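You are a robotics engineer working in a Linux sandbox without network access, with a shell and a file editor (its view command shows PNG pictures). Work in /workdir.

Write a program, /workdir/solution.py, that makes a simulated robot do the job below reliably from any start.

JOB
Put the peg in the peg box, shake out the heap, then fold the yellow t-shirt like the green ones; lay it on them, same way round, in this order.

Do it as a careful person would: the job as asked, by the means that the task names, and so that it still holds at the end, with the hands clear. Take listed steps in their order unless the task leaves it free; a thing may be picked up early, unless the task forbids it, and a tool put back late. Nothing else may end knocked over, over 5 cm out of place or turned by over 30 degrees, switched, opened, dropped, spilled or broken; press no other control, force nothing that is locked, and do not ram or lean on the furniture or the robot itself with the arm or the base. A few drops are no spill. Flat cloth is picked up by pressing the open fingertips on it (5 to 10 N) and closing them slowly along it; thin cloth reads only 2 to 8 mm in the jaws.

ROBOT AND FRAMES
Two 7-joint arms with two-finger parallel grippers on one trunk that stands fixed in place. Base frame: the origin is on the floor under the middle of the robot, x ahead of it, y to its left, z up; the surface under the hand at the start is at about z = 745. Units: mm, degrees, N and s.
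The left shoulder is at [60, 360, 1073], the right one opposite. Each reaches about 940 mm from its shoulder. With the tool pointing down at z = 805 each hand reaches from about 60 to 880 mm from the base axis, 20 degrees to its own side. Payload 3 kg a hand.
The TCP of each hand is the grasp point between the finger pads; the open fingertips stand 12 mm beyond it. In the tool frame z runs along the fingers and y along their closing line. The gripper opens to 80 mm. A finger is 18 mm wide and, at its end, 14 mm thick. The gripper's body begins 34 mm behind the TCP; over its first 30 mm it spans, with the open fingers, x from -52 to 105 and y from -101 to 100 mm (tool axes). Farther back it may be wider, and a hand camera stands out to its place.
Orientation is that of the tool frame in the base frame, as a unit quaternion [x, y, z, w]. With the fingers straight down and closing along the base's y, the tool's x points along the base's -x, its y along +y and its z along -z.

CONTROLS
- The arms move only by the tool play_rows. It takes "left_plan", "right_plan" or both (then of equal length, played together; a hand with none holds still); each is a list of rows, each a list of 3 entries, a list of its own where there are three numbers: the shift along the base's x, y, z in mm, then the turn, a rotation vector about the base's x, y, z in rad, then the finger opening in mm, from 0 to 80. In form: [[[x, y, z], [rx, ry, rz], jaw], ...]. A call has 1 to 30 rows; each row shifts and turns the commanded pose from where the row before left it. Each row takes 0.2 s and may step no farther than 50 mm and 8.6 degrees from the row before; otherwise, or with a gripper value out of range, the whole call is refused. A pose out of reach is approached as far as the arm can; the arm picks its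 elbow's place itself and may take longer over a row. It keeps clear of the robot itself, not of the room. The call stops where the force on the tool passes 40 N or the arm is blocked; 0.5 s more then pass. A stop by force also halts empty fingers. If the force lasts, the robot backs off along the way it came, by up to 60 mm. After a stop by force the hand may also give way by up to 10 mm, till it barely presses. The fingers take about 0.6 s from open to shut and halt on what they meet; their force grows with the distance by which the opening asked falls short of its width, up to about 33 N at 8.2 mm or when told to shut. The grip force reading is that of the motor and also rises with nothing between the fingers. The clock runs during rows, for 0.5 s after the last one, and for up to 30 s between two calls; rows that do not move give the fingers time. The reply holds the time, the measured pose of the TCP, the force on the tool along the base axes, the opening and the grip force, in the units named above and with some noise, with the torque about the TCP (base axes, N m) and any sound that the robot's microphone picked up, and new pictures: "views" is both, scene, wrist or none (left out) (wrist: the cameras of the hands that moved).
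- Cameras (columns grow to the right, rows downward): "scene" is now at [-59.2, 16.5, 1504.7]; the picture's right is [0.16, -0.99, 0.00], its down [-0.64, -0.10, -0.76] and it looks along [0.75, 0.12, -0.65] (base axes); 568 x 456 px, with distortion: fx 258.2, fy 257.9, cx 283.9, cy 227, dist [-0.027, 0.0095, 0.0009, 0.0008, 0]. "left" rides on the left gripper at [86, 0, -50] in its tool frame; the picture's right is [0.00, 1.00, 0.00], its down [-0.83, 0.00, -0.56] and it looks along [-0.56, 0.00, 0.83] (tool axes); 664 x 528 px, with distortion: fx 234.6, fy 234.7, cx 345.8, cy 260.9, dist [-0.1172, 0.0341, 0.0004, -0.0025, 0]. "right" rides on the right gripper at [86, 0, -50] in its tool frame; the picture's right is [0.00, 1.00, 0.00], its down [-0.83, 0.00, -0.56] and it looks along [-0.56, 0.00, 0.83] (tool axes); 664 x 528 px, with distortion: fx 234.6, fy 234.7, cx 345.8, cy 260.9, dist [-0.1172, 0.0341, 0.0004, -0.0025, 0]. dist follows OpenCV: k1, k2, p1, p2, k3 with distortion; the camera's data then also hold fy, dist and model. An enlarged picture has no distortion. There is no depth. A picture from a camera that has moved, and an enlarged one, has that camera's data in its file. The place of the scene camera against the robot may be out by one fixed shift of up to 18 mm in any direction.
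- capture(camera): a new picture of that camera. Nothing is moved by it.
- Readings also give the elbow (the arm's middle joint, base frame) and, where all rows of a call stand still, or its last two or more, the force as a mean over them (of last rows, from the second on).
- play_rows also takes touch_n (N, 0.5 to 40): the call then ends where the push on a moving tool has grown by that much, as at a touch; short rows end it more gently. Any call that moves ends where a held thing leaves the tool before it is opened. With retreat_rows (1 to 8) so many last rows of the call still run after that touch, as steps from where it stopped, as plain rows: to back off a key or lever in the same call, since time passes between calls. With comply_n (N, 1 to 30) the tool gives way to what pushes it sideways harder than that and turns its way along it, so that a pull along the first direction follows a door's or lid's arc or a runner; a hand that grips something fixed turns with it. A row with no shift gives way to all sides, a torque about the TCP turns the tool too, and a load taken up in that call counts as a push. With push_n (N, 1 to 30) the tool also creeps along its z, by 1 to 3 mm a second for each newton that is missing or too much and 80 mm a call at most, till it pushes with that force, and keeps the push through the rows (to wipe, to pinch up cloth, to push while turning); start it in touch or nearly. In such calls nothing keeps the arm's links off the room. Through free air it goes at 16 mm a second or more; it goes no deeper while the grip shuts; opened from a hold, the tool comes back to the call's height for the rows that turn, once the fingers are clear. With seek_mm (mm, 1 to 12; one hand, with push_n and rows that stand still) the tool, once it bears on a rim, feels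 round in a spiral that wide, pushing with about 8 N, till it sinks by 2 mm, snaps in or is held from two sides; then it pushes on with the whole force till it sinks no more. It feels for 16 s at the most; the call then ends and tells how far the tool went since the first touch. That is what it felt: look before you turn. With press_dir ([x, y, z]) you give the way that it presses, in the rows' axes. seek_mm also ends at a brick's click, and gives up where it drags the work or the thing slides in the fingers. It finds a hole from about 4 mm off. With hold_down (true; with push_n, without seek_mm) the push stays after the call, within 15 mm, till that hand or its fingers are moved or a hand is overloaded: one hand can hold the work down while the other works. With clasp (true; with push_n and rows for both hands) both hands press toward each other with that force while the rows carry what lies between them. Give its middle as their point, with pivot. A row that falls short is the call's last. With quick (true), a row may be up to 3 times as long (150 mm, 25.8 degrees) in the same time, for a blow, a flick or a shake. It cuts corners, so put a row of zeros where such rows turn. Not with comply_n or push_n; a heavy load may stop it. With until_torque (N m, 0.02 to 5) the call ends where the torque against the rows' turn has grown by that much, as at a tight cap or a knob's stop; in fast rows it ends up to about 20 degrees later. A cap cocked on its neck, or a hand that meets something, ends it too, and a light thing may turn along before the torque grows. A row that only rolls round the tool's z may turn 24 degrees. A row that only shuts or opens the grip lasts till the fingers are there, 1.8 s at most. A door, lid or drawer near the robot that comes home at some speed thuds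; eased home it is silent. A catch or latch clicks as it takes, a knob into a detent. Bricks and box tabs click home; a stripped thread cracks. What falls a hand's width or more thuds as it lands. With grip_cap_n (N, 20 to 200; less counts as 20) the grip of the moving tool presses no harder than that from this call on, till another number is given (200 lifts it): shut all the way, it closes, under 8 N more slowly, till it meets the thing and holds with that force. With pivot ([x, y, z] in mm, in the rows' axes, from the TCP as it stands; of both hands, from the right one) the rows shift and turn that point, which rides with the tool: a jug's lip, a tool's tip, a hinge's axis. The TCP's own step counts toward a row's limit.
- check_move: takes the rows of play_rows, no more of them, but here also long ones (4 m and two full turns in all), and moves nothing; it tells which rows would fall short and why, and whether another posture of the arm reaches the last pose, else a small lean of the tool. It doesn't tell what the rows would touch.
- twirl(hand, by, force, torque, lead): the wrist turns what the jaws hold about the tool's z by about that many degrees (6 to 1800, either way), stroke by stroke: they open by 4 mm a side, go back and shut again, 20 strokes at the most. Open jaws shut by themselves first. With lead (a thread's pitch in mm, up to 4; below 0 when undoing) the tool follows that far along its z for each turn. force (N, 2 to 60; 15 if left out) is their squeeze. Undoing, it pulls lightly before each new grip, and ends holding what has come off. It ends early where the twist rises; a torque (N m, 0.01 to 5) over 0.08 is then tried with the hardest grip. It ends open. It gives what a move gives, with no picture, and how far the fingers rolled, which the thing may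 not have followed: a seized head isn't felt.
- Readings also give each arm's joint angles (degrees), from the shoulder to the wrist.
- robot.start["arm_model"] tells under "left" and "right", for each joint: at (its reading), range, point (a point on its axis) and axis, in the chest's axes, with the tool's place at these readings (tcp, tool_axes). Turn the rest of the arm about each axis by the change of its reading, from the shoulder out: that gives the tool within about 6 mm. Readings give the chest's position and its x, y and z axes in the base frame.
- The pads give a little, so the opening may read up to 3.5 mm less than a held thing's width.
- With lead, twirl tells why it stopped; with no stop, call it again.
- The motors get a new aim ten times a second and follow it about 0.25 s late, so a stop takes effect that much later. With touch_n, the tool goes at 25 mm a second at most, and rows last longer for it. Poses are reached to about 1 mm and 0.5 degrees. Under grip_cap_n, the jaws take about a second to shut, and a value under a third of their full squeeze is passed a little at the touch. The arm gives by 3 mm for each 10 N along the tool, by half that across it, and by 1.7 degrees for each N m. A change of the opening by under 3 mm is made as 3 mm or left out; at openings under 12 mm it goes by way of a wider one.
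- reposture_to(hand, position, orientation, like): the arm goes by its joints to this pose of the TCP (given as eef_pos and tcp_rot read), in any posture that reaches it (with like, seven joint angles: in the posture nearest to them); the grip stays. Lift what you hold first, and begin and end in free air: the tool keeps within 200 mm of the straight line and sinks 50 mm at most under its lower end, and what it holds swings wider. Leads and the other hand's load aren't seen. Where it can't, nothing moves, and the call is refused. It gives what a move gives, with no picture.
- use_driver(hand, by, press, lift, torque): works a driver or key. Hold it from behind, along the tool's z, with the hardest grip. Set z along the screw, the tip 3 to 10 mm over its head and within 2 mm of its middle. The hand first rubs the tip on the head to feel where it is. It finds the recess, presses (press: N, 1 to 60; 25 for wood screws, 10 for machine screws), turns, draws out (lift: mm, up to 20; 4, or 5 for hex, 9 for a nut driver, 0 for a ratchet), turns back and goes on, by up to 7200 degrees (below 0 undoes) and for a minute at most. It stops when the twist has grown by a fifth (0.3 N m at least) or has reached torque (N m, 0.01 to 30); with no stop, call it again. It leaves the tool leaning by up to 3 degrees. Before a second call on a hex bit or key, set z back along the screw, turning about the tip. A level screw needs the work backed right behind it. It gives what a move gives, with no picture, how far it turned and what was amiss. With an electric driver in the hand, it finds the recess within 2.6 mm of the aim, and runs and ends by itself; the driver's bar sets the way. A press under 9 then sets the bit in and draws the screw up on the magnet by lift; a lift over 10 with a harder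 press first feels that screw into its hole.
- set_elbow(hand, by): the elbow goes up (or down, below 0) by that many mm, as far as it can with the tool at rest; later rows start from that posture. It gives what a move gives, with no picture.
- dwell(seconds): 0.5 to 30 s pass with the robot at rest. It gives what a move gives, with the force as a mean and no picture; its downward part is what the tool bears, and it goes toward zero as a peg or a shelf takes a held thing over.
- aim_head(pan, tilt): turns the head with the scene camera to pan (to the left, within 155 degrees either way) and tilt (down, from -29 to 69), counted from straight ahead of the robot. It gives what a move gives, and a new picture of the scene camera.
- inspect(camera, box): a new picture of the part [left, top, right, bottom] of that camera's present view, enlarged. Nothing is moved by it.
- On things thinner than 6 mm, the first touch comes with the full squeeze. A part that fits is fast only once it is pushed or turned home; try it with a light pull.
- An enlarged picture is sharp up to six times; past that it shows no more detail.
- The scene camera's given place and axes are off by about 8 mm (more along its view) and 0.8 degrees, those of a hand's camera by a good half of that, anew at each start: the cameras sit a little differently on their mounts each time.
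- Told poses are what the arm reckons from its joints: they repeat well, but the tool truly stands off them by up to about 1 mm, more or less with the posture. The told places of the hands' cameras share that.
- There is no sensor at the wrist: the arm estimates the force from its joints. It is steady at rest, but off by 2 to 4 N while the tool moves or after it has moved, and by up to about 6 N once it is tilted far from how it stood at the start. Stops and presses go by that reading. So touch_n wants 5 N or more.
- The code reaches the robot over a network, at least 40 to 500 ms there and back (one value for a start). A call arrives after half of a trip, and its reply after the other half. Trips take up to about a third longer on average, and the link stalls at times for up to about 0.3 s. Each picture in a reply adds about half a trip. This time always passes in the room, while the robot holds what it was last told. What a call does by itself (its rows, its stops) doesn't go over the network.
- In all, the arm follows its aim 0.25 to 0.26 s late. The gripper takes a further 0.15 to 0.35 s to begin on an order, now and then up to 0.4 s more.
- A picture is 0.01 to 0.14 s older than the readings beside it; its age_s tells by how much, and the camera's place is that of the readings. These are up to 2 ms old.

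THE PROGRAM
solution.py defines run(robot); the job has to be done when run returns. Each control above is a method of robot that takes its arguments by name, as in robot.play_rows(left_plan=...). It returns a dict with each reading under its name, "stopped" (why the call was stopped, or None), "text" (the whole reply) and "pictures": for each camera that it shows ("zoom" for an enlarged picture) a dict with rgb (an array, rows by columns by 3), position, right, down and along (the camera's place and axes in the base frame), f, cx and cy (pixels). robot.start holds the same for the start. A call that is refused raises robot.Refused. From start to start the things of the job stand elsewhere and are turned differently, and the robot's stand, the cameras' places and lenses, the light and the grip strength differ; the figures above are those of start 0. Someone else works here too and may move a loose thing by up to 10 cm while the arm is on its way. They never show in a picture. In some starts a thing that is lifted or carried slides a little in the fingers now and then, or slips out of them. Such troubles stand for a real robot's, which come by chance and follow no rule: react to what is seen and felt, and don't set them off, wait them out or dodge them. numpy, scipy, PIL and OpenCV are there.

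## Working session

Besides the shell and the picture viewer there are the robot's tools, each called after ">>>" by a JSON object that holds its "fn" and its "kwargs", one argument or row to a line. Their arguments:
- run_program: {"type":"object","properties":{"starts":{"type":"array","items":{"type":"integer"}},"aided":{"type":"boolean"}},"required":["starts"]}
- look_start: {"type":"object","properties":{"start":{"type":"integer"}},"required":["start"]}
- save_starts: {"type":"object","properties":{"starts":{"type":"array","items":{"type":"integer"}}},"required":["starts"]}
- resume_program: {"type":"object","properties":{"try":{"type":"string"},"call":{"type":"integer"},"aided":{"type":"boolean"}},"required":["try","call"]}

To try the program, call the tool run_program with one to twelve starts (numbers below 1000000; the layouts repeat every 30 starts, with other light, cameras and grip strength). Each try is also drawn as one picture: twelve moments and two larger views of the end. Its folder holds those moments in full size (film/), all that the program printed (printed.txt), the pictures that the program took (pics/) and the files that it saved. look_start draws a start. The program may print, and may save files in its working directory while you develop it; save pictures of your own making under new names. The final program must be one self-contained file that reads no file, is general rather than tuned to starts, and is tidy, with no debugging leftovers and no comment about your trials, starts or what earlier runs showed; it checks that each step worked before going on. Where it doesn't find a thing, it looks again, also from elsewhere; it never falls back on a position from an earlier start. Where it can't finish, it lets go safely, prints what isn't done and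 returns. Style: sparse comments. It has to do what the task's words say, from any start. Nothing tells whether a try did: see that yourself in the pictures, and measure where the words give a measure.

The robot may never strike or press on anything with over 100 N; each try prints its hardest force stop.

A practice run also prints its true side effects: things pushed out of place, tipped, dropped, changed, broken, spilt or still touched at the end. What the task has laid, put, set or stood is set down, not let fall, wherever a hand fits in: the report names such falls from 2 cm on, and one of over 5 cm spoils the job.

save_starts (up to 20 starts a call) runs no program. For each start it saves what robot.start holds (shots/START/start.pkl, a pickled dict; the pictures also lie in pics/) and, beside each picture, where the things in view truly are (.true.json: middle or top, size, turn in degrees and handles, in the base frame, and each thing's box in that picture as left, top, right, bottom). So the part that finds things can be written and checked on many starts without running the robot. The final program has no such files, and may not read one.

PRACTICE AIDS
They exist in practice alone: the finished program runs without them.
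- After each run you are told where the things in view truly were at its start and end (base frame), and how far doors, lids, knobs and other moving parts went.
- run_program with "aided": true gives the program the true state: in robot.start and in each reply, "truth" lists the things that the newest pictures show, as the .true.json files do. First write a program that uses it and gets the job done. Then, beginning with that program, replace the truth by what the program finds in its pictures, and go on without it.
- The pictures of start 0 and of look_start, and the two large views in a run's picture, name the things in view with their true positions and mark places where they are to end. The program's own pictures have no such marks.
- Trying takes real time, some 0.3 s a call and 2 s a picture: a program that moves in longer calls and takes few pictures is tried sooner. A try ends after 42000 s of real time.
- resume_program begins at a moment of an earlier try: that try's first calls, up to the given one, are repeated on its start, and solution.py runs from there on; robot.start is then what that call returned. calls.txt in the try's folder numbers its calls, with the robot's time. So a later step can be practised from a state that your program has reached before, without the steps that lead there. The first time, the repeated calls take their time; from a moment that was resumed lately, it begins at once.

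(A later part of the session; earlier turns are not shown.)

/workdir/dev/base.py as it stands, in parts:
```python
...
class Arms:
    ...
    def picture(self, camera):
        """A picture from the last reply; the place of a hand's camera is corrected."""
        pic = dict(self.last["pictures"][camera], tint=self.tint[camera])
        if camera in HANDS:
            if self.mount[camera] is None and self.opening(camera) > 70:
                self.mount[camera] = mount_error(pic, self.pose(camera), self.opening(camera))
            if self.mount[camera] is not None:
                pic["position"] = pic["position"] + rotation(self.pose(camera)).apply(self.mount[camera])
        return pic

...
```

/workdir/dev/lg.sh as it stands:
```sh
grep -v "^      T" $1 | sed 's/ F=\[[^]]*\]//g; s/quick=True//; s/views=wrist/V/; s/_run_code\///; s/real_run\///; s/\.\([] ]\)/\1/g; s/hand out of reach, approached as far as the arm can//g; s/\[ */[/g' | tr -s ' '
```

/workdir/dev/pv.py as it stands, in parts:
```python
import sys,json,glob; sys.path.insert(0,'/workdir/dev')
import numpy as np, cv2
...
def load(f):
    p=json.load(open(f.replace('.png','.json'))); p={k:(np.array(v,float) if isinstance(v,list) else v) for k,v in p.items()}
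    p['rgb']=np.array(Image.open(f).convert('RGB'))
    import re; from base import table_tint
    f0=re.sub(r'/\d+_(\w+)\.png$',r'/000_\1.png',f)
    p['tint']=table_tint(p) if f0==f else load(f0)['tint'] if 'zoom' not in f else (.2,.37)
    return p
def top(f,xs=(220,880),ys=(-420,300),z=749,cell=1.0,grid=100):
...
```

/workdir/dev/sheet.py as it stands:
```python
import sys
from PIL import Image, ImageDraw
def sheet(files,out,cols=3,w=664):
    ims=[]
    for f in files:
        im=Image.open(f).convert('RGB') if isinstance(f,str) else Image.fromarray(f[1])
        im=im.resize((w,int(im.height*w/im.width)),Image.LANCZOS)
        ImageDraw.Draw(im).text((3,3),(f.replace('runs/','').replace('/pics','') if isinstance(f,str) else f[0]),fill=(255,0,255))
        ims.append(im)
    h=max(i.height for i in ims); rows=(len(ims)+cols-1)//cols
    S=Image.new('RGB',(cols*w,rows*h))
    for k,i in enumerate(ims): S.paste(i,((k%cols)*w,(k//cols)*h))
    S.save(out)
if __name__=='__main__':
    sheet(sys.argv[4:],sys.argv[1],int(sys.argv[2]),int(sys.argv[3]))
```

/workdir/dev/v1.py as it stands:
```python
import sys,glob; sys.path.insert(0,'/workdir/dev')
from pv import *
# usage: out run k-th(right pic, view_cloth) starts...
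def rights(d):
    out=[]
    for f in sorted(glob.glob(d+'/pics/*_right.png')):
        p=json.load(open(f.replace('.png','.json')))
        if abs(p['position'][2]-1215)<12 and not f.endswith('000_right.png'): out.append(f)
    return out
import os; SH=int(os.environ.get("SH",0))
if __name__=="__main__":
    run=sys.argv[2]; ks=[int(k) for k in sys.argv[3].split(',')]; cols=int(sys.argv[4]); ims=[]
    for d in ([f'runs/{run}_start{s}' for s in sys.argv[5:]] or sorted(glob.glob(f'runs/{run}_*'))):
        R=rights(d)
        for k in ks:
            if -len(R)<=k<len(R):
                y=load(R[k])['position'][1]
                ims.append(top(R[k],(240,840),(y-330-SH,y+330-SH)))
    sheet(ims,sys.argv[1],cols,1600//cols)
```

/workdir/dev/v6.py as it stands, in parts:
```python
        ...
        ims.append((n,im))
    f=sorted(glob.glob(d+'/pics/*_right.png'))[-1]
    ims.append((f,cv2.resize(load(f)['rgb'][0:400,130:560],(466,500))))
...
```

```bash
cd /workdir; python3 dev/v1.py out/a.png 028 0,1,2,3,4,5 6 245 249 241 243; sh dev/lg.sh runs/028_start245/log.txt | sed -n '/NOTE state tip/,/NOTE state hem/p' | cut -c1-230 | grep -v "view_\|tidy"
```

```text
NOTE state tip 80860.0 False 1.7 15.9 0
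 PP l [673 -66] -119 [4 8] -> (759.0, 0, [4, 8])
 PP r [522 -344] 61 [0 -0] -> (757.7, 0, [0, 0])
#31 +2556 t=102.8 [flatten/lay_flat/pinch_end/pinch] rows=10 | l [674 -68] 775.8 o=40.0 q=[26, 60, 14, 68, -26, 55, -68] | r [522 -343] 774.0 o=40.0 q=[-17, 24, 15, 141, -22, 16, -42]
#32 +3170 t=115.8 [flatten/lay_flat/pinch_end/pinch] rows=8 | l [673 -69] 761.8 o=4.0 q=[27, 62, 14, 68, -27, 53, -68] | r [524 -343] 759.7 o=2.5 q=[-15, 26, 13, 140, -24, 14, -41]
#33 +3360 t=120.3 [do_job/flatten/lay_flat] rows=13 | l [695 -57] 1219.1 o=4.0 q=[22, 34, 18, 53, -11, 78, -52] | r [697 -375] 1216.9 o=2.5 q=[-22, 16, 25, 76, -7, 88, -87]
#34 +3521 t=126.2 [do_job/flatten/lay_flat] rows=21 | l [373 -61] 766.8 o=4.0 q=[36, 30, 14, 129, -19, 21, -22] | r [375 -376] 766.9 o=2.5 q=[-12, 14, 0, 165, -35, 0, -67]
#35 +3564 t=129.4 [flatten/lay_flat/put_down/let_go] rows=4 | l [345 -61] 844.9 o=36.0 q=[33, 17, 21, 135, -12, 28, -24] | r [347 -375] 845.2 o=35.5 q=[-32, -11, 34, 170, 14, 27, -103]
NOTE state shoulders 130620.0 False 1.4 2.6 0
NOTE flat [300.5, -271.5] -166.0 11.7 [266.4, 215.3]
 PP l [371 -59] -89 [0 0] -> (757.7, 0, [0, 0])
 PP r [375 -375] 91 [0 0] -> (757.7, 0, [0, 0])
#38 +3617 t=139.3 [flatten/lay_flat/pinch_end/pinch] rows=10 | l [371 -59] 773.9 o=40.0 q=[35, 29, 15, 130, -20, 22, -21] | r [374 -374] 773.6 o=39.8 q=[-4, 12, -1, 168, -12, 0, -84]
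#39 +3950 t=147.6 [flatten/lay_flat/pinch_end/pinch] rows=8 | l [372 -60] 761.0 o=4.0 q=[36, 31, 14, 129, -21, 20, -20] | r [376 -375] 759.4 o=4.0 q=[-5, 16, 0, 166, -13, -2, -84]
#40 +4107 t=151.4 [do_job/flatten/lay_flat] rows=14 | l [695 -58] 1220.6 o=4.0 q=[22, 32, 18, 55, -10, 76, -52] | r [699 -376] 1218.7 o=4.0 q=[-10, 15, 10, 76, -2, 88, -89]
#41 +4263 t=156.3 [do_job/flatten/lay_flat] rows=20 | l [374 -59] 765.4 o=4.0 q=[37, 30, 13, 129, -20, 21, -21] | r [374 -374] 766.0 o=3.8 q=[-3, 14, -2, 167, -15, -1, -81]
#42 +4341 t=158.4 [flatten/lay_flat/put_down/let_go] rows=4 | l [345 -59] 843.2 o=36.0 q=[34, 17, 20, 135, -13, 28, -24] | r [345 -375] 843.2 o=35.8 q=[-19, -9, 18, 170, 6, 29, -97]
NOTE state shoulders 130196.0 False 1.4 2.4 0
NOTE flat [292.3, -267.7] -166.5 11.2 [263.4, 215.9]
 PP l [658 -41] -78 [-2 9] -> (759.0, 0, [-2, 9])
 PP r [718 -310] 102 [0 0] -> (757.7, 0, [0, 0])
#44 +4381 t=166.0 [flatten/spread_by_hem/pinch_end/pinch] rows=11 | l [660 -43] 775.5 o=40.0 q=[29, 57, 8, 72, -15, 57, -34] | r [718 -310] 773.0 o=40.0 q=[-21, 49, 28, 98, -33, 41, -78]
#45 +4884 t=179.6 [flatten/spread_by_hem/pinch_end/pinch] rows=8 | l [659 -42] 760.6 o=3.5 q=[29, 59, 8, 72, -15, 56, -34] | r [718 -310] 759.6 o=3.0 q=[-21, 51, 27, 97, -34, 40, -78]
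#46 +5301 t=186.5 [do_job/flatten/spread_by_hem] rows=27 | l [805 -76] 812.5 o=3.0 q=[24, 70, 10, 53, -16, 28, -51] | r [809 -356] 805.5 o=3.0 q=[-20, 60, 30, 71, -32, 56, -74]
#47 +5393 t=188.7 [flatten/spread_by_hem/put_down/let_go] rows=4 | l [833 -76] 891.0 o=36.0 q=[23, 68, 12, 49, -15, 32, -53] | r [838 -356] 883.7 o=36.0 q=[-17, 60, 31, 59, -29, 67, -78]
NOTE state hem 144348.0 False 0.9 3.4 0
```

View /workdir/out/a.png

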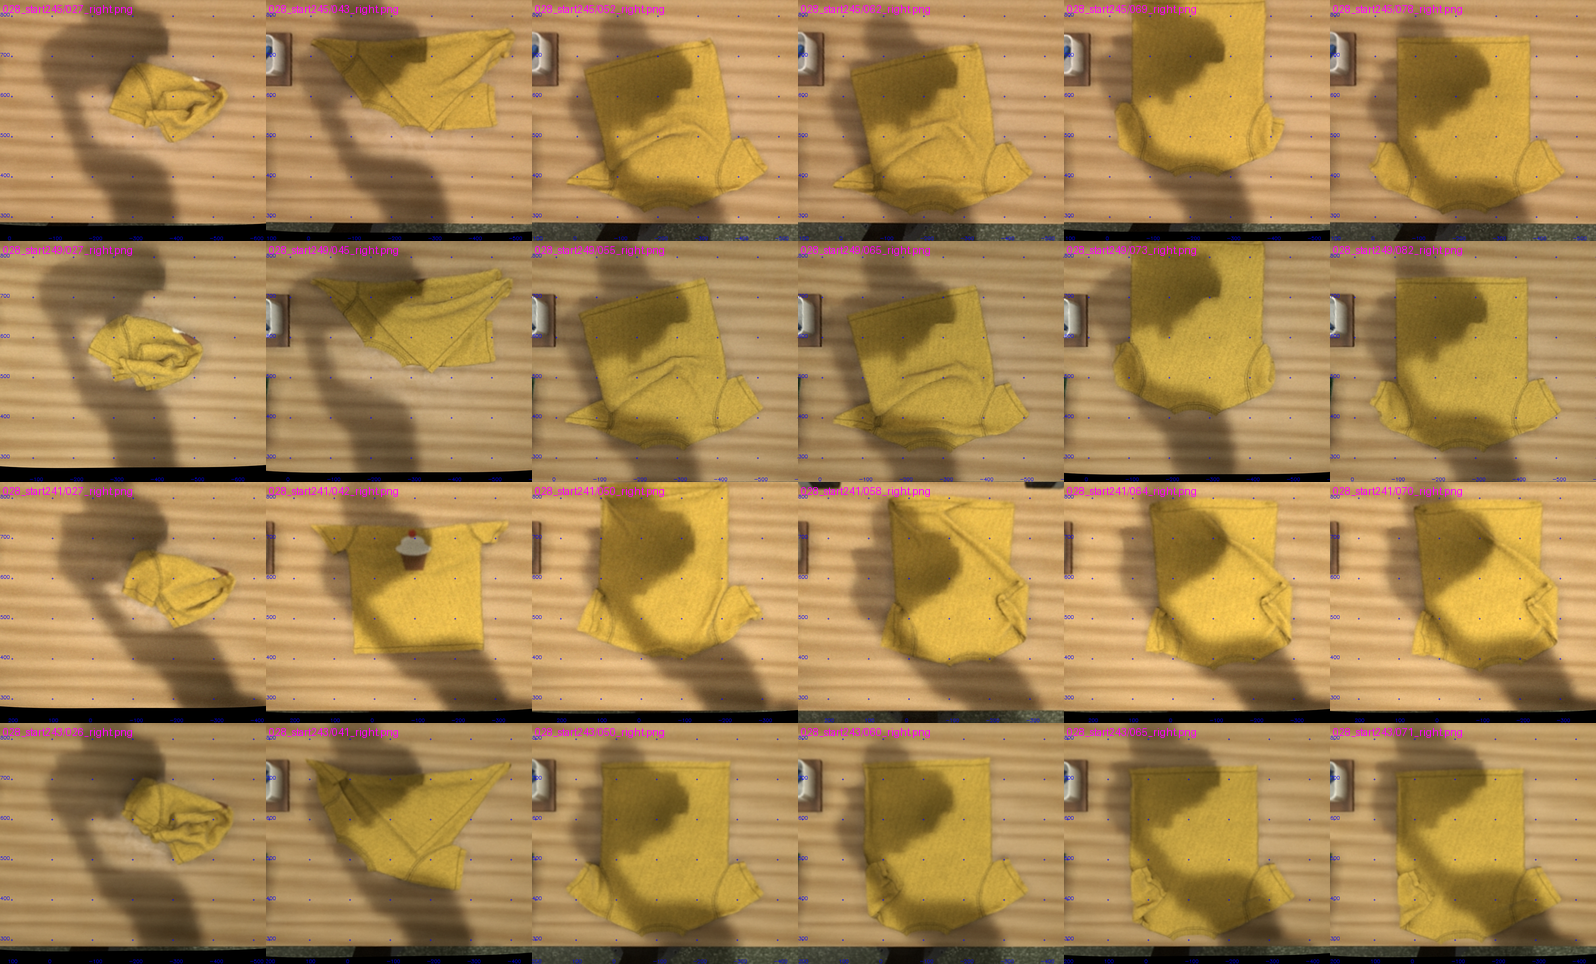

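```bash
cd /workdir; cat > dev/seq.sh <<'E'
sed 's/ F=\[[^]]*\]//g; s/ q=\[[^]]*\]//g; s/quick=True//; s/views=wrist//; s/do_job\///; s/flatten\///; s/ +[0-9]* t=/ t=/' $1 | tr -s ' ' | grep "NOTE state\|NOTE again\|PP .*None\|pinch\] .*rows=[3-8] .*o=[0-9]\.\|TEXT" | cut -c1-210
E
for s in 240 241 243 244 247 249 260; do echo == $s; sh dev/seq.sh runs/028_start$s/log.txt | sed -n '/FAULT\|again\|left the tool/,$p' | grep -v "fold_side/pinch\|lift_sh" | sed 's/NOTE state//; s/rows=[0-9]* | //; s/\/pinch_end//; s/\/pinch//; s/\.0 / /; s/\. / /g; s/\.\]/]/g' | cut -c1-150; done
```

```text
== 240
NOTE again
 None 115712 False 4.6 9.8 0
#48 t=175.2 [lay_flat] l [336 -4] 761.1 o=3.8 | r [ 452 -297] 758.2 o=0.0
 None 113836 False 4.1 9.7 1
#53 t=195.3 [draw_out] l [715 28] 761.3 o=7.7
#57 t=220.5 [draw_out] r [ 555 -129] 759.8 o=3.5
 tip 100460 False 0.7 10.9 0
#62 t=256.3 [lay_flat] l [432 -17] 759.7 o=2.6 | r [ 652 -243] 759.6 o=3.2
 shoulders 147772 False 0.9 2.2 0
#86 t=356.3 [fold/fold_length] l [498 23] 925.9 o=0 | r [ 494 -122] 917.2 o=3.8 TEXT ['FAULT left the tool']
NOTE again
 None 44880 False 8.1 20.6 0
#92 t=376.3 [draw_out] l [553 21] 761.7 o=3.5
#96 t=396.8 [draw_out] r [480 -10] 760.3 o=4.8
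 tip 62552 False 4.3 10.2 0
#103 t=418.3 [draw_out] l [528 124] 758.9 o=3.8
#107 t=435.6 [draw_out] r [ 505 -169] 760.6 o=4.2
 tip 61156 False 7.7 16.8 0
#114 t=462.9 [draw_out] l [732 185] 757.4 o=3.8
#118 t=493.2 [draw_out] r [ 497 -176] 758.8 o=3.8
 tip 109884 False 9.1 2.2 0
== 241
#38 t=124.1 [lay_flat] l [448 13] 935.6 o=0 | r [ 550 -284] 935.1 o=3.0 TEXT ['stopped in row 3 (left hand): the held thing left the tool; the command
 shoulders 126136 False 1.5 6.0 0
#43 t=143.4 [lay_flat] l [432 16] 761.4 o=3 | r [ 468 -298] 757.8 o=0.0
 shoulders 127444 False 1.1 4.8 1
#47 t=162.1 [lay_flat] l [430 14] 761.5 o=3.3 | r [ 467 -299] 757.5 o=0 TEXT ['stopped in row 6 (right hand): the force on the tool passed its limit a
 shoulders 128148 False 1.2 4.3 2
#51 t=175.1 [lay_flat] l [428 15] 761.5 o=10.4 | r [ 469 -298] 757.3 o=20 TEXT ['stopped in row 4 (right hand): the force on the tool passed its limit
 shoulders 128756 False 1.1 3.9 3
#55 t=197.4 [spread_by_hem] l [768 44] 759.8 o=4.1 | r [ 782 -232] 759.7 o=3.7
 hem 146624 False 1.1 1.9 0
#60 t=223.1 [lay_flat] l [465 108] 760.7 o=3 | r [ 459 -207] 759.7 o=2.2
 shoulders 147388 False 1.3 3.4 0
#92 t=339.7 [stack/carry/carry] l [696 21] 766.2 o=12.9 | r [ 697 -122] 765.6 o=13.7 TEXT ['stopped in row 5 (left hand): the held thing left the tool
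#93 t=341.6 [stack/carry/carry] l [696 20] 765.3 o=7.8 | r [ 697 -122] 765.1 o=8.1
#95 t=353.4 [stack/carry/carry] l [374 480] 973 o=0.0 | r [356 337] 967.4 o=7.8 TEXT ['FAULT left the tool']
NOTE again
 None 24296 False 12.6 40.6 0
#105 t=383.1 [draw_out] l [596 -14] 759.2 o=4.1
#109 t=403.9 [draw_out] r [ 457 -124] 758.8 o=3.7
 tip 58948 False 9.0 8.7 0
#115 t=424.6 [draw_out] l [745 133] 759 o=4.1
#119 t=441.2 [draw_out] r [ 476 -154] 759.5 o=4.4
 tip 61980 False 9.1 9.7 0
#126 t=463.2 [draw_out] l [735 106] 758.1 o=3.3
#130 t=480.5 [draw_out] r [ 429 -155] 759.8 o=3.7
 tip 66932 False 7.2 12.2 0
== 243
#39 t=135.9 [fold/fold_side] l [429 7] 871.9 o=0 | r [705 -13] 797.6 o=2.4 TEXT ['FAULT left the tool']
NOTE again
 None 138240 False 2.4 1.4 0
#43 t=151.6 [lay_flat] l [368 42] 758.5 o=0 | r [ 373 -273] 759.6 o=2.9
 None 137792 False 1.4 1.1 1
#47 t=168.8 [lay_flat] l [359 42] 758.6 o=0.2 | r [ 367 -273] 759.4 o=3.1
 None 138052 False 1.1 1.2 2
#51 t=190.5 [lay_flat] l [350 40] 758.9 o=2 | r [ 367 -274] 759.6 o=3.5
 shoulders 137888 False 1.5 1.1 0
#59 t=219.8 [lay_flat] l [359 32] 759.9 o=2.6 | r [ 366 -283] 759.6 o=3.3
 shoulders 138196 False 1.6 2.0 0
#65 t=246 [spread_by_hem] l [735 -3] 759.8 o=2.6 | r [ 719 -278] 759.9 o=2.9
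 hem 139648 False 1.1 1.4 0
#70 t=270 [lay_flat] l [469 51] 761.1 o=4.0 | r [ 449 -264] 759.5 o=3.1
 shoulders 140880 False 1.3 1.4 0
#99 t=392 [stack/carry/carry] l [650 -46] 765.5 o=7.0 | r [ 650 -189] 765.2 o=8.8
#101 t=397.9 [stack/carry/carry] l [333 387] 977.6 o=6.8 | r [316 242] 997.3 o=8.4 TEXT ['right hand out of reach, approached as far as the arm can: r
NOTE again
 None 20632 False 17.7 46.9 0
#109 t=418.1 [draw_out] l [503 -39] 766.8 o=8.1
 None 45336 False 5.1 11.6 0
#116 t=438.3 [draw_out] l [444 300] 799.3 o=0.0
 None 45504 False 5.1 11.6 1
#121 t=453.1 [draw_out] l [443 286] 798.6 o=0.0
 None 45476 False 5.1 11.6 2
#126 t=466.5 [draw_out] l [443 273] 799 o=0.0
 None 45360 False 5.3 11.7 3
 heap 29444 False 7.3 32.8 0
#136 t=506.5 [draw_out] l [ 558 -266] 762.5 o=6.2
#140 t=521 [draw_out] r [504 -63] 761.1 o=4.8
 tip 43544 False 10.2 9.4 0
== 244
#35 t=123.2 [lay_flat] l [697 104] 1156.5 o=0 | r [ 697 -213] 1148.4 o=3.2 TEXT ['FAULT left the tool']
 shoulders 25620 False 17.1 46.0 0
#41 t=145.4 [draw_out] l [719 -94] 762.6 o=6.6
#45 t=166.8 [draw_out] r [410 -13] 759.4 o=2.8
 tip 53820 False 7.8 16.3 0
#52 t=192.9 [draw_out] l [750 123] 758 o=2.5
#56 t=213.2 [draw_out] r [474 -44] 759.2 o=3.7
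 tip 62816 False 6.1 10.7 0
#63 t=234.8 [draw_out] l [761 131] 758.3 o=0.0
 tip 62960 False 6.1 10.7 1
#68 t=259.7 [draw_out] l [752 119] 758.1 o=2.6
#72 t=277.7 [draw_out] r [558 6] 760.4 o=4.0
 tip 63892 False 11.5 7.7 0
#78 t=298.4 [draw_out] l [739 122] 758.2 o=1.3
#79 t=300.9 [draw_out/trail] l [ 554 -175] 1190.4 o=0 TEXT ['stopped in row 9 (left hand): the held thing left the tool; the commanded pose is now the
 tip 33128 False 6.2 33.2 0
#84 t=313.9 [draw_out] l [501 -66] 761 o=4.7
#88 t=329.2 [draw_out] r [452 -92] 761.8 o=4.9
 tip 63496 False 7.7 15.1 0
#96 t=352.3 [draw_out] l [734 164] 758 o=3.7
#100 t=372.1 [draw_out] r [ 523 -132] 759.2 o=4.0
 tip 79772 False 6.5 12.5 0
#105 t=394.6 [spread_by_tips] l [735 174] 758.1 o=4.1 | r [481 -65] 760.1 o=3.5
 tips 95968 False 6.3 9.7 0
#112 t=416.1 [draw_out] l [776 128] 758.6 o=0.0
 tips 95720 False 6.2 9.7 1
#117 t=429.8 [draw_out] l [770 113] 760.8 o=4.3
#121 t=450.8 [draw_out] r [ 407 -158] 760.1 o=2.6
 tip 74020 False 7.0 14.7 0
#128 t=474.8 [spread_by_tips] l [750 192] 758 o=2.0 | r [510 -86] 759.7 o=3.4
 tips 125180 True 3.7 2.8 0
== 247
#65 t=220.4 [stack/carry/carry] l [556 -7] 990.8 o=8.4 | r [ 559 -153] 1000.8 o=0 TEXT ['FAULT left the tool']
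NOTE again
 None 22156 False 22.8 51.8 0
#72 t=240.3 [draw_out] l [604 46] 759.9 o=3.6
#76 t=260.8 [draw_out] r [ 422 -186] 761.3 o=7.4
 tip 62800 True 5.5 14.9 0
#82 t=290.9 [draw_out] l [731 112] 759.3 o=4.0
#86 t=306.9 [draw_out] r [ 496 -204] 759.7 o=3.2
 tip 76408 False 5.4 15.5 0
#92 t=328.6 [spread_by_tips] l [721 119] 758.8 o=4 | r [ 572 -268] 759.6 o=3.6
 tips 53128 False 6.2 12.3 0
#99 t=350.2 [draw_out] l [742 104] 757.8 o=3.6
#103 t=366.9 [draw_out] r [ 415 -189] 757.8 o=4.4
 tip 42316 False 7.5 22.1 0
#111 t=391.7 [draw_out] l [717 115] 758.1 o=3.8
#115 t=412.5 [draw_out] r [ 409 -195] 757.4 o=4.0
 tip 50640 False 8.8 17.1 0
#122 t=432.6 [draw_out] l [721 123] 757.5 o=40.1 TEXT ['stopped in row 2 (left hand): the force on the tool passed its limit at 40 N (the readings are
 tip 50584 False 8.8 17.3 1
#127 t=447.5 [draw_out] l [723 107] 758.9 o=4.8
#131 t=463.2 [draw_out] r [ 535 -176] 759 o=3.2
 tip 65320 False 6.1 13.8 0
#138 t=485.1 [draw_out] l [734 130] 758.9 o=3.6
#142 t=501.7 [draw_out] r [ 536 -200] 759.6 o=3.2
 tip 73172 False 7.1 14.5 0
== 249
NOTE again
 None 115308 False 4.6 9.8 0
#70 t=253.3 [lay_flat] l [ 336 -127] 760.9 o=3.1 | r [ 454 -420] 758 o=0.0
 None 114648 False 3.9 10.0 1
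#75 t=269.2 [draw_out] l [715 -95] 762.7 o=4.8
#79 t=284.2 [draw_out] r [ 517 -175] 761.2 o=5.3
 tip 80452 False 4.6 12.9 0
#85 t=305.6 [spread_by_tips] l [736 -83] 760.4 o=3.9 | r [ 492 -310] 760 o=3.4
 tips 116484 True 6.3 9.2 0
#92 t=328.3 [draw_out] l [551 -99] 760.4 o=3.1
#96 t=343.2 [draw_out] r [ 506 -205] 759.7 o=3.1
 tip 98816 True 2.3 12.1 0
#102 t=375.6 [lay_flat] l [ 445 -268] 759.8 o=3.1 | r [ 659 -500] 759.8 o=2.8
 shoulders 146144 True 1.2 2.3 0
#110 t=400.4 [draw_out] r [414 -60] 760.3 o=5.0
#114 t=416.7 [draw_out] l [ 441 -241] 760.1 o=4.5
 tip 89848 False 1.3 16.3 0
#121 t=451.7 [lay_flat] l [ 475 -270] 759.8 o=2.8 | r [ 674 -514] 761.2 o=2.5
 shoulders 148380 False 1.2 3.4 0
== 260
#51 t=182.1 [fold/fold_side] l [ 422 -304] 855.2 o=3.3 | r [ 703 -279] 809.1 o=0 TEXT ['FAULT left the tool']
#52 t=183.3 [fold/fold_side/put_down] l [ 446 -304] 836.6 o=3.3 TEXT ['left hand out of reach, approached as far as the arm can: row 3 (row 3: the arm
NOTE again
 None 97024 False 5.8 22.4 0
#58 t=197.4 [draw_out] l [423 -94] 761.7 o=3.6
#62 t=212.8 [draw_out] r [514 -74] 761 o=4.3
 tip 78952 False 4.1 8.5 0
 PP l [659 -67] -89 [0 0] -> None
 tip 78956 False 4.1 8.5 1
#70 t=240.4 [spread_by_tips] l [661 -81] 761.2 o=0 | r [ 474 -273] 759.4 o=3.3
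 tip 78720 False 4.5 9.3 2
#74 t=266.8 [spread_by_tips] l [663 -96] 762.3 o=0.7 | r [ 483 -267] 759.3 o=3.3
 tips 56820 False 3.3 13.9 0
#81 t=293.4 [draw_out] l [ 380 -337] 759.7 o=3.3
#85 t=309.2 [draw_out] r [ 431 -181] 757 o=3.6
 tip 97052 False 8.6 1.6 0
#92 t=339.8 [spread_by_hem] l [ 478 -128] 759.9 o=2.6 | r [ 467 -403] 759.2 o=2.6
 hem 135640 False 4.7 2.0 0
#99 t=370.9 [lay_flat] l [ 464 -113] 761.2 o=2.3 | r [ 465 -428] 760.9 o=2.6
 shoulders 146876 False 2.3 2.1 0
#129 t=501 [stack/carry/carry] l [620 -90] 767.5 o=7.3 | r [ 617 -231] 764.2 o=8.2
#136 t=521.7 [stack/carry/carry] l [488 269] 806.5 o=4.6 | r [510 130] 807.7 o=7.6
NOTE again
```

```bash
cd /workdir; cat > dev/v7.py <<'E'
import sys,glob; sys.path.insert(0,'/workdir/dev')
from pv import *
# out cols run:start:from:count  -- all high right-hand views (also the trailed ones)
ims=[]
for a in sys.argv[3:]:
    run,s,k,n=a.split(':'); d=f'runs/{run}_start{s}'
    F=[f for f in sorted(glob.glob(d+'/pics/*_right.png'))[1:] if min(abs(json.load(open(f.replace('.png','.json')))['position'][2]-z) for z in (1215,1125))<12]
    F=F[int(k):][:int(n)]
    y=int(np.median([load(f)['position'][1] for f in F]))
    ims+=[top(f,(240,880),(y-380,y+380),cell=2) for f in F]
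c=int(sys.argv[2]); sheet(ims,sys.argv[1],c,1800//c)
E
python3 dev/v7.py out/a.png 8 028:244:4:16 028:247:-16:16 028:241:-7:7 028:240:-7:7
```

```text
(no output)
```

View /workdir/out/a.png

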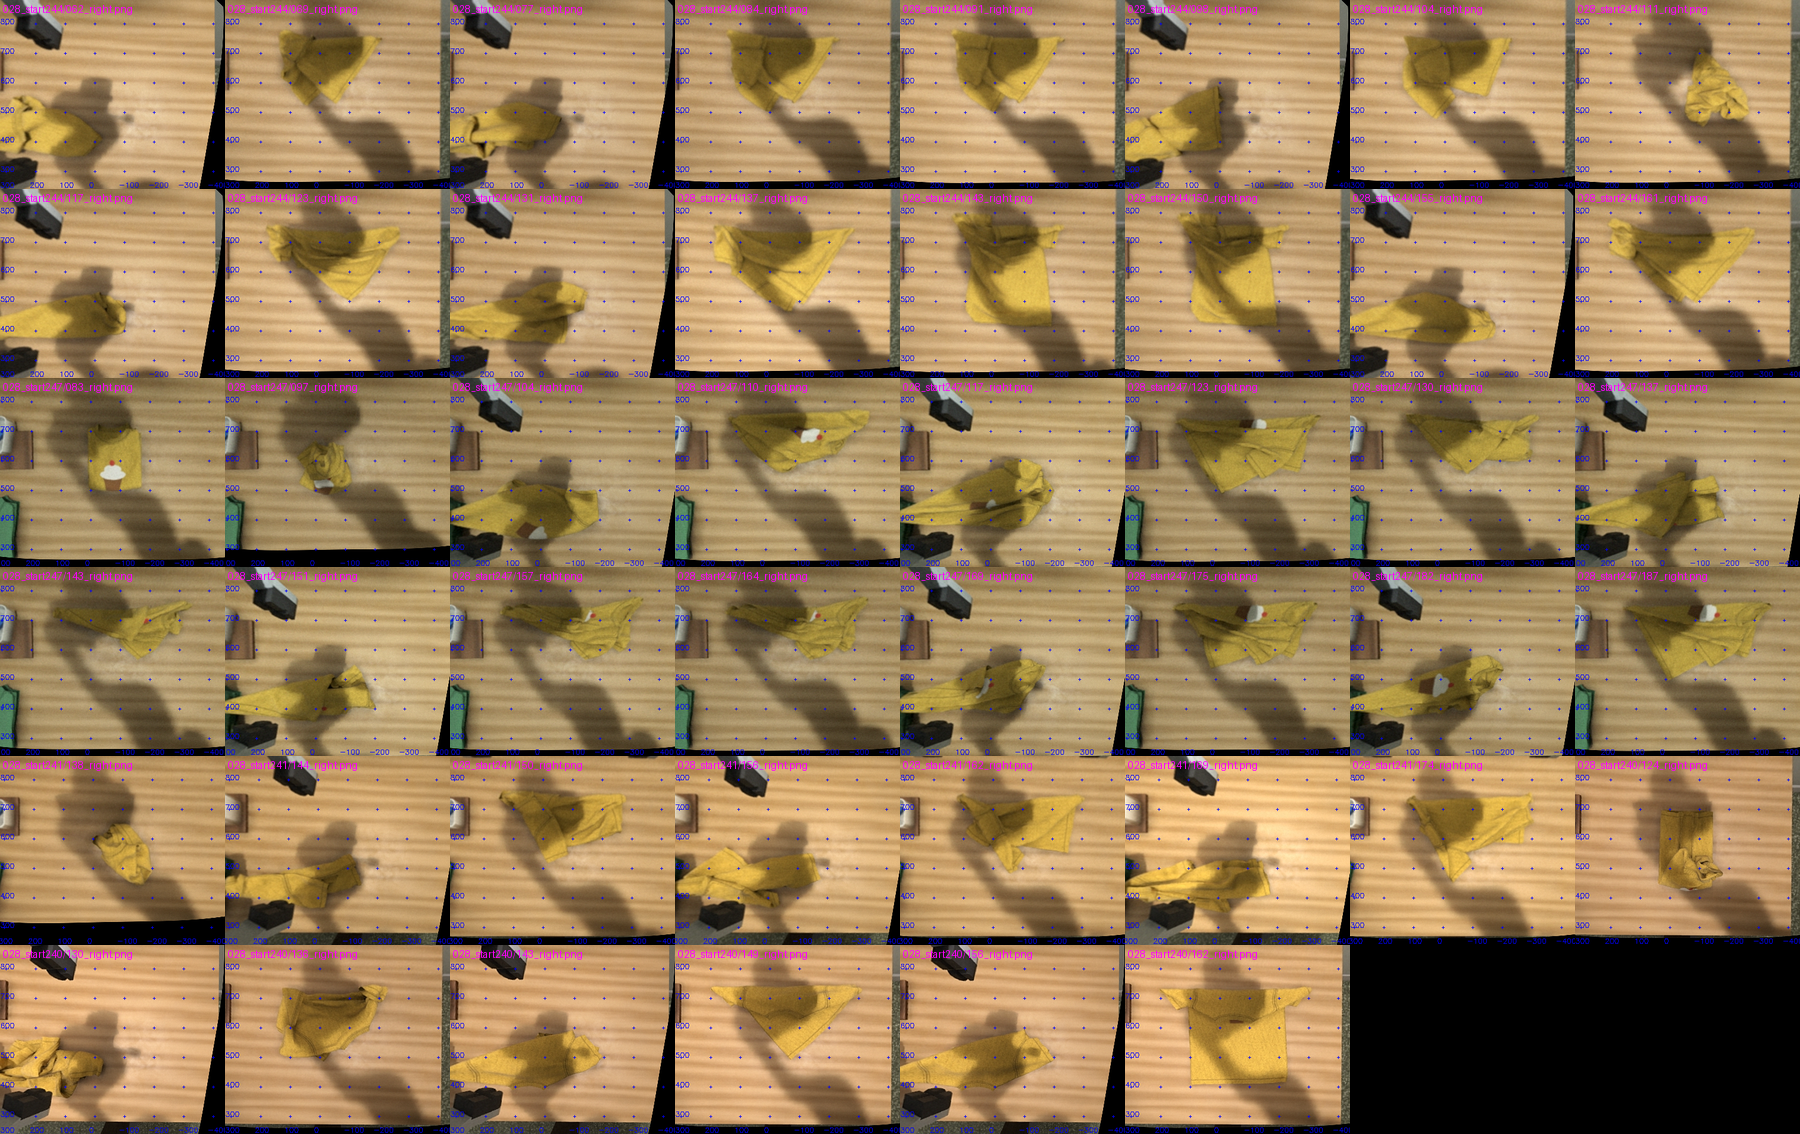

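```bash
cd /workdir; ls dev | head -80; wc -l dev/p*.py; cat dev/mk.sh; cat dev/p1_arms.py
```

```text
a7.py
base.py
d1.py
d2.py
dbg.py
dur.py
e1.py
e2.py
e3.py
e4.py
e5.py
e6.py
e7.py
ed.py
fake.py
k1.py
k2.py
keep026
lg.sh
mk.sh
mock.py
mock.sh
notes.sh
p1_arms.py
p2_vision.py
p3_peg.py
p4_cloth.py
p4_old.py
p5_fold.py
pv.py
seq.sh
sheet.py
t1.py
t10.py
t11.py
t12.py
t13.py
t2.py
t3.py
t4.py
t5.py
t6.py
t7.py
t8.py
t9.py
v1.py
v2.py
v3.py
v4.py
v5.py
v6.py
v7.py
  210 dev/p1_arms.py
  310 dev/p2_vision.py
   67 dev/p3_peg.py
  269 dev/p4_cloth.py
  352 dev/p4_old.py
  215 dev/p5_fold.py
   23 dev/pv.py
 1446 total
cd /workdir; cat dev/p1_arms.py dev/p2_vision.py > dev/base.py
cat dev/p1_arms.py dev/p2_vision.py dev/p3_peg.py dev/p4_cloth.py dev/p5_fold.py "$@" > solution.py; python3 -c "import solution"
import math
import numpy as np
import cv2
from scipy import ndimage as ndi
from scipy.optimize import least_squares
from scipy.spatial.transform import Rotation as Rot

HANDS = ("left", "right")
SIDE = {"left": 1, "right": -1}
OTHER = {"left": "right", "right": "left"}
SHOULDER = {h: np.array([60.0, 360.0 * SIDE[h], 1073.0]) for h in HANDS}
DOWN = Rot.from_quat([0, 1, 0, 0])
TABLE = 745.0
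TIP = 12.0
SWIVEL = {"left": 0, "right": 22}
UNDERSIDE = np.array([[x, y, -33] for x in (-52, -10, 32) for y in range(-100, 101, 25)]
                     + [[x, y, -33] for x in (60, 85, 105) for y in (-25, 0, 25)])


def unit(v):
    v = np.asarray(v, float)
    return v / max(np.linalg.norm(v), 1e-9)


def dist(a, b):
    return float(np.linalg.norm(np.subtract(a, b)))


def heading(v):
    return math.degrees(math.atan2(v[1], v[0]))


def toward(deg):
    return np.array([math.cos(math.radians(deg)), math.sin(math.radians(deg))])


def nearest(angle, to, period=360.0):
    return to + (angle - to + period / 2) % period - period / 2


def rotation(pose):
    """A pose is x, y, z, yaw and the lean of the fingertips toward x and y."""
    return Rot.from_rotvec(np.radians([pose[5], -pose[4], 0])) * Rot.from_euler("z", pose[3], degrees=True) * DOWN


def stretch_of(hand, pose):
    """Distance from shoulder to wrist; the arm is straight at 719 mm."""
    z = rotation(pose).apply([0, 0, 1])
    d = pose[:3] - 207 * z - SHOULDER[hand]
    return np.linalg.norm(d - 88 * unit(d - (d @ z) * z))


def pose_at(hand, xy, z, yaw, lean=(0, 0), level=False):
    """The pose, leaned outward or inward as the reach requires; level keeps both fingers at one height."""
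    pose = np.array([xy[0], xy[1], z, yaw, lean[0], lean[1]], float)
    out = unit(pose[:2] - SHOULDER[hand][:2])
    if level:
        out = toward(nearest(yaw, heading(out), 180))
    for _ in range(40):
        stretch = stretch_of(hand, pose)
        if 228 < stretch < 706 or np.linalg.norm(pose[4:]) > (30 if level else 52):
            break
        pose[4:] += 2 * out * np.sign(stretch - 500)
    return pose


def tips_at(hand, xy, z, yaw, lean=(0, 0), opening=0, level=False):
    """The pose with the fingertips at xy and their lowest edge at height z."""
    pose = pose_at(hand, xy, z + TIP, yaw, lean, level)
    x, y, along = rotation(pose).as_matrix().T
    pose[:3] = np.r_[xy, z + 9 * abs(x[2]) + (opening / 2 + 14) * abs(y[2])] - TIP * along
    return pose


def within(hand, xy, reach):
    """The point, drawn toward the shoulder where it lies farther off than that."""
    out = xy - SHOULDER[hand][:2]
    return SHOULDER[hand][:2] + min(reach, np.linalg.norm(out)) * unit(out)


def shifted(pose, xy=(0, 0), z=0):
    return pose + np.r_[xy, z, 0, 0, 0]


def mid_yaw(hand, xy):
    """The middle of the wrist's range."""
    return heading(xy[:2] - SHOULDER[hand][:2]) - 45 * SIDE[hand]


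def easy_yaw(hand, xy, yaw, period=180):
    return nearest(yaw, mid_yaw(hand, xy), period)


class Stuck(Exception):
    """The job can't go on."""


class Arms:
    def __init__(self, robot):
        self.robot = robot
        self.last = robot.start
        self.jaw = {h: 0.0 if self.last[h + "_finger_force"] > 5 else min(80.0, self.opening(h)) for h in HANDS}
        self.mount = dict.fromkeys(HANDS)
        self.tint = {camera: table_tint(pic) for camera, pic in self.last["pictures"].items()}
        self.arrived = True
        self.obstacles = {}
        self.misses = 0

    def opening(self, hand):
        return self.last[hand + "_opening"]

    def pose(self, hand):
        p = np.array(self.last[hand + "_eef_pos"], float)
        rot = Rot.from_quat(self.last[hand + "_tcp_rot"])
        z = rot.apply([0, 0, 1])
        lean = unit(z[:2]) * math.degrees(math.acos(np.clip(-z[2], -1, 1)))
        x = Rot.from_rotvec(np.radians([-lean[1], lean[0], 0])).apply(rot.apply([-1, 0, 0]))
        return np.array([*p, easy_yaw(hand, p, heading(x), 360), *lean])

    def picture(self, camera):
        """A picture from the last reply; the place of a hand's camera is corrected."""
        pic = dict(self.last["pictures"][camera], tint=self.tint[camera])
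        if camera in HANDS:
            if self.mount[camera] is None and self.opening(camera) > 70:
                self.mount[camera] = mount_error(pic, self.pose(camera), self.opening(camera))
            if self.mount[camera] is not None:
                pic["position"] = pic["position"] + rotation(self.pose(camera)).apply(self.mount[camera])
        return pic

    def look(self, hand, xy, height, yaw=0, first=(), also=None):
        step = {hand: viewpoint(hand, xy, height, yaw), **(also or {})}
        self.move(*first, step, {"wait": 1}, views="wrist")
        return self.picture(hand)

    def holds(self, hand, least=0.6):
        return self.jaw[hand] == 0 and self.opening(hand) > least

    def tidy(self):
        """Keep the elbows up and a little outward, where the arms pass each other best."""
        for hand, swivel in SWIVEL.items():
            joints = np.array(self.last[hand + "_joint angles"])
            if abs(swivel - joints[2]) > 12:
                like = joints + (swivel - joints[2]) * np.array([-0.85, 0, 1, 0, 0, 0, 0])
                like[4] = 0
                try:
                    self.last = self.robot.reposture_to(hand=hand, position=self.last[hand + "_eef_pos"],
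                                                        orientation=self.last[hand + "_tcp_rot"], like=like.tolist())
                except self.robot.Refused:
                    pass

    def raised(self, hand, z):
        pose = self.pose(hand)
        pose[2] = max(pose[2], z)
        return pose

    def floor(self, xy, margin=0):
        """The height of the table, or of what stands on it."""
        z = np.full(np.shape(xy)[:-1], TABLE)
        for rect, top in self.obstacles.values():
            z = np.where(rect.covers(xy, margin), np.maximum(z, top), z)
        return z

    def sunk(self, pose):
        """By how much the gripper's body or its camera would be too low."""
        pts = pose[:3] + rotation(pose).apply(UNDERSIDE)
        return max(0, (np.maximum(self.floor(pts[:, :2], 10) + 2, TABLE + 9) - pts[:, 2]).max())

    def feasible(self, hand, pose):
        pose = pose_at(hand, pose, pose[2], pose[3], pose[4:])
        return shifted(pose, z=self.sunk(pose))

    def move(self, *steps, speed=80.0, **options):
        """Each step maps hands to poses; it may also hold 'jaw', 'speed' and 'wait'."""
        hands = [h for h in HANDS if any(h in s or h in s.get("jaw", {}) for s in steps)]
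        now = {h: self.pose(h) for h in hands}
        plans = {h: [] for h in hands}
        for step in steps:
            self.jaw.update(step.get("jaw", {}))
            goal = {h: self.feasible(h, step[h]) if h in step else now[h] for h in hands}
            v = step.get("speed", speed)
            n = step.get("wait", 1)
            for h in hands:
                d = goal[h] - now[h]
                turn = abs(d[3]) + np.linalg.norm(d[4:]) * 1.5
                n = max(n, math.ceil(np.linalg.norm(d[:3]) / v), math.ceil(turn / (18 if v > 48 else 8)))
            for h in hands:
                way = list(np.linspace(now[h], goal[h], n + 1))
                if v <= 48:
                    way[1:-1] = [self.feasible(h, pose) for pose in way[1:-1]]
                for a, b in zip(way, way[1:]):
                    turn = (rotation(b) * rotation(a).inv()).as_rotvec()
                    plans[h].append([(b - a)[:3].tolist(), np.round(turn, 9).tolist(), float(self.jaw[h])])
            now = goal
        self.play(plans, **options)
        self.arrived = all(dist(self.pose(h)[:3], now[h][:3]) < 12 for h in hands)
        return self.arrived

    def play(self, plans, views=None, **options):
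        n = len(next(iter(plans.values())))
        for i in range(0, n, 30):
            call = {h + "_plan": rows[i:i + 30] for h, rows in plans.items()}
            if any(np.linalg.norm(r[0]) > 49.5 or np.linalg.norm(r[1]) > 0.148 for rows in call.values() for r in rows):
                call["quick"] = True
            if views:
                call["views"] = views
            self.last = self.robot.play_rows(**call, **options)
            if self.last["stopped"] or "out of reach" in self.last["text"]:
                break
```

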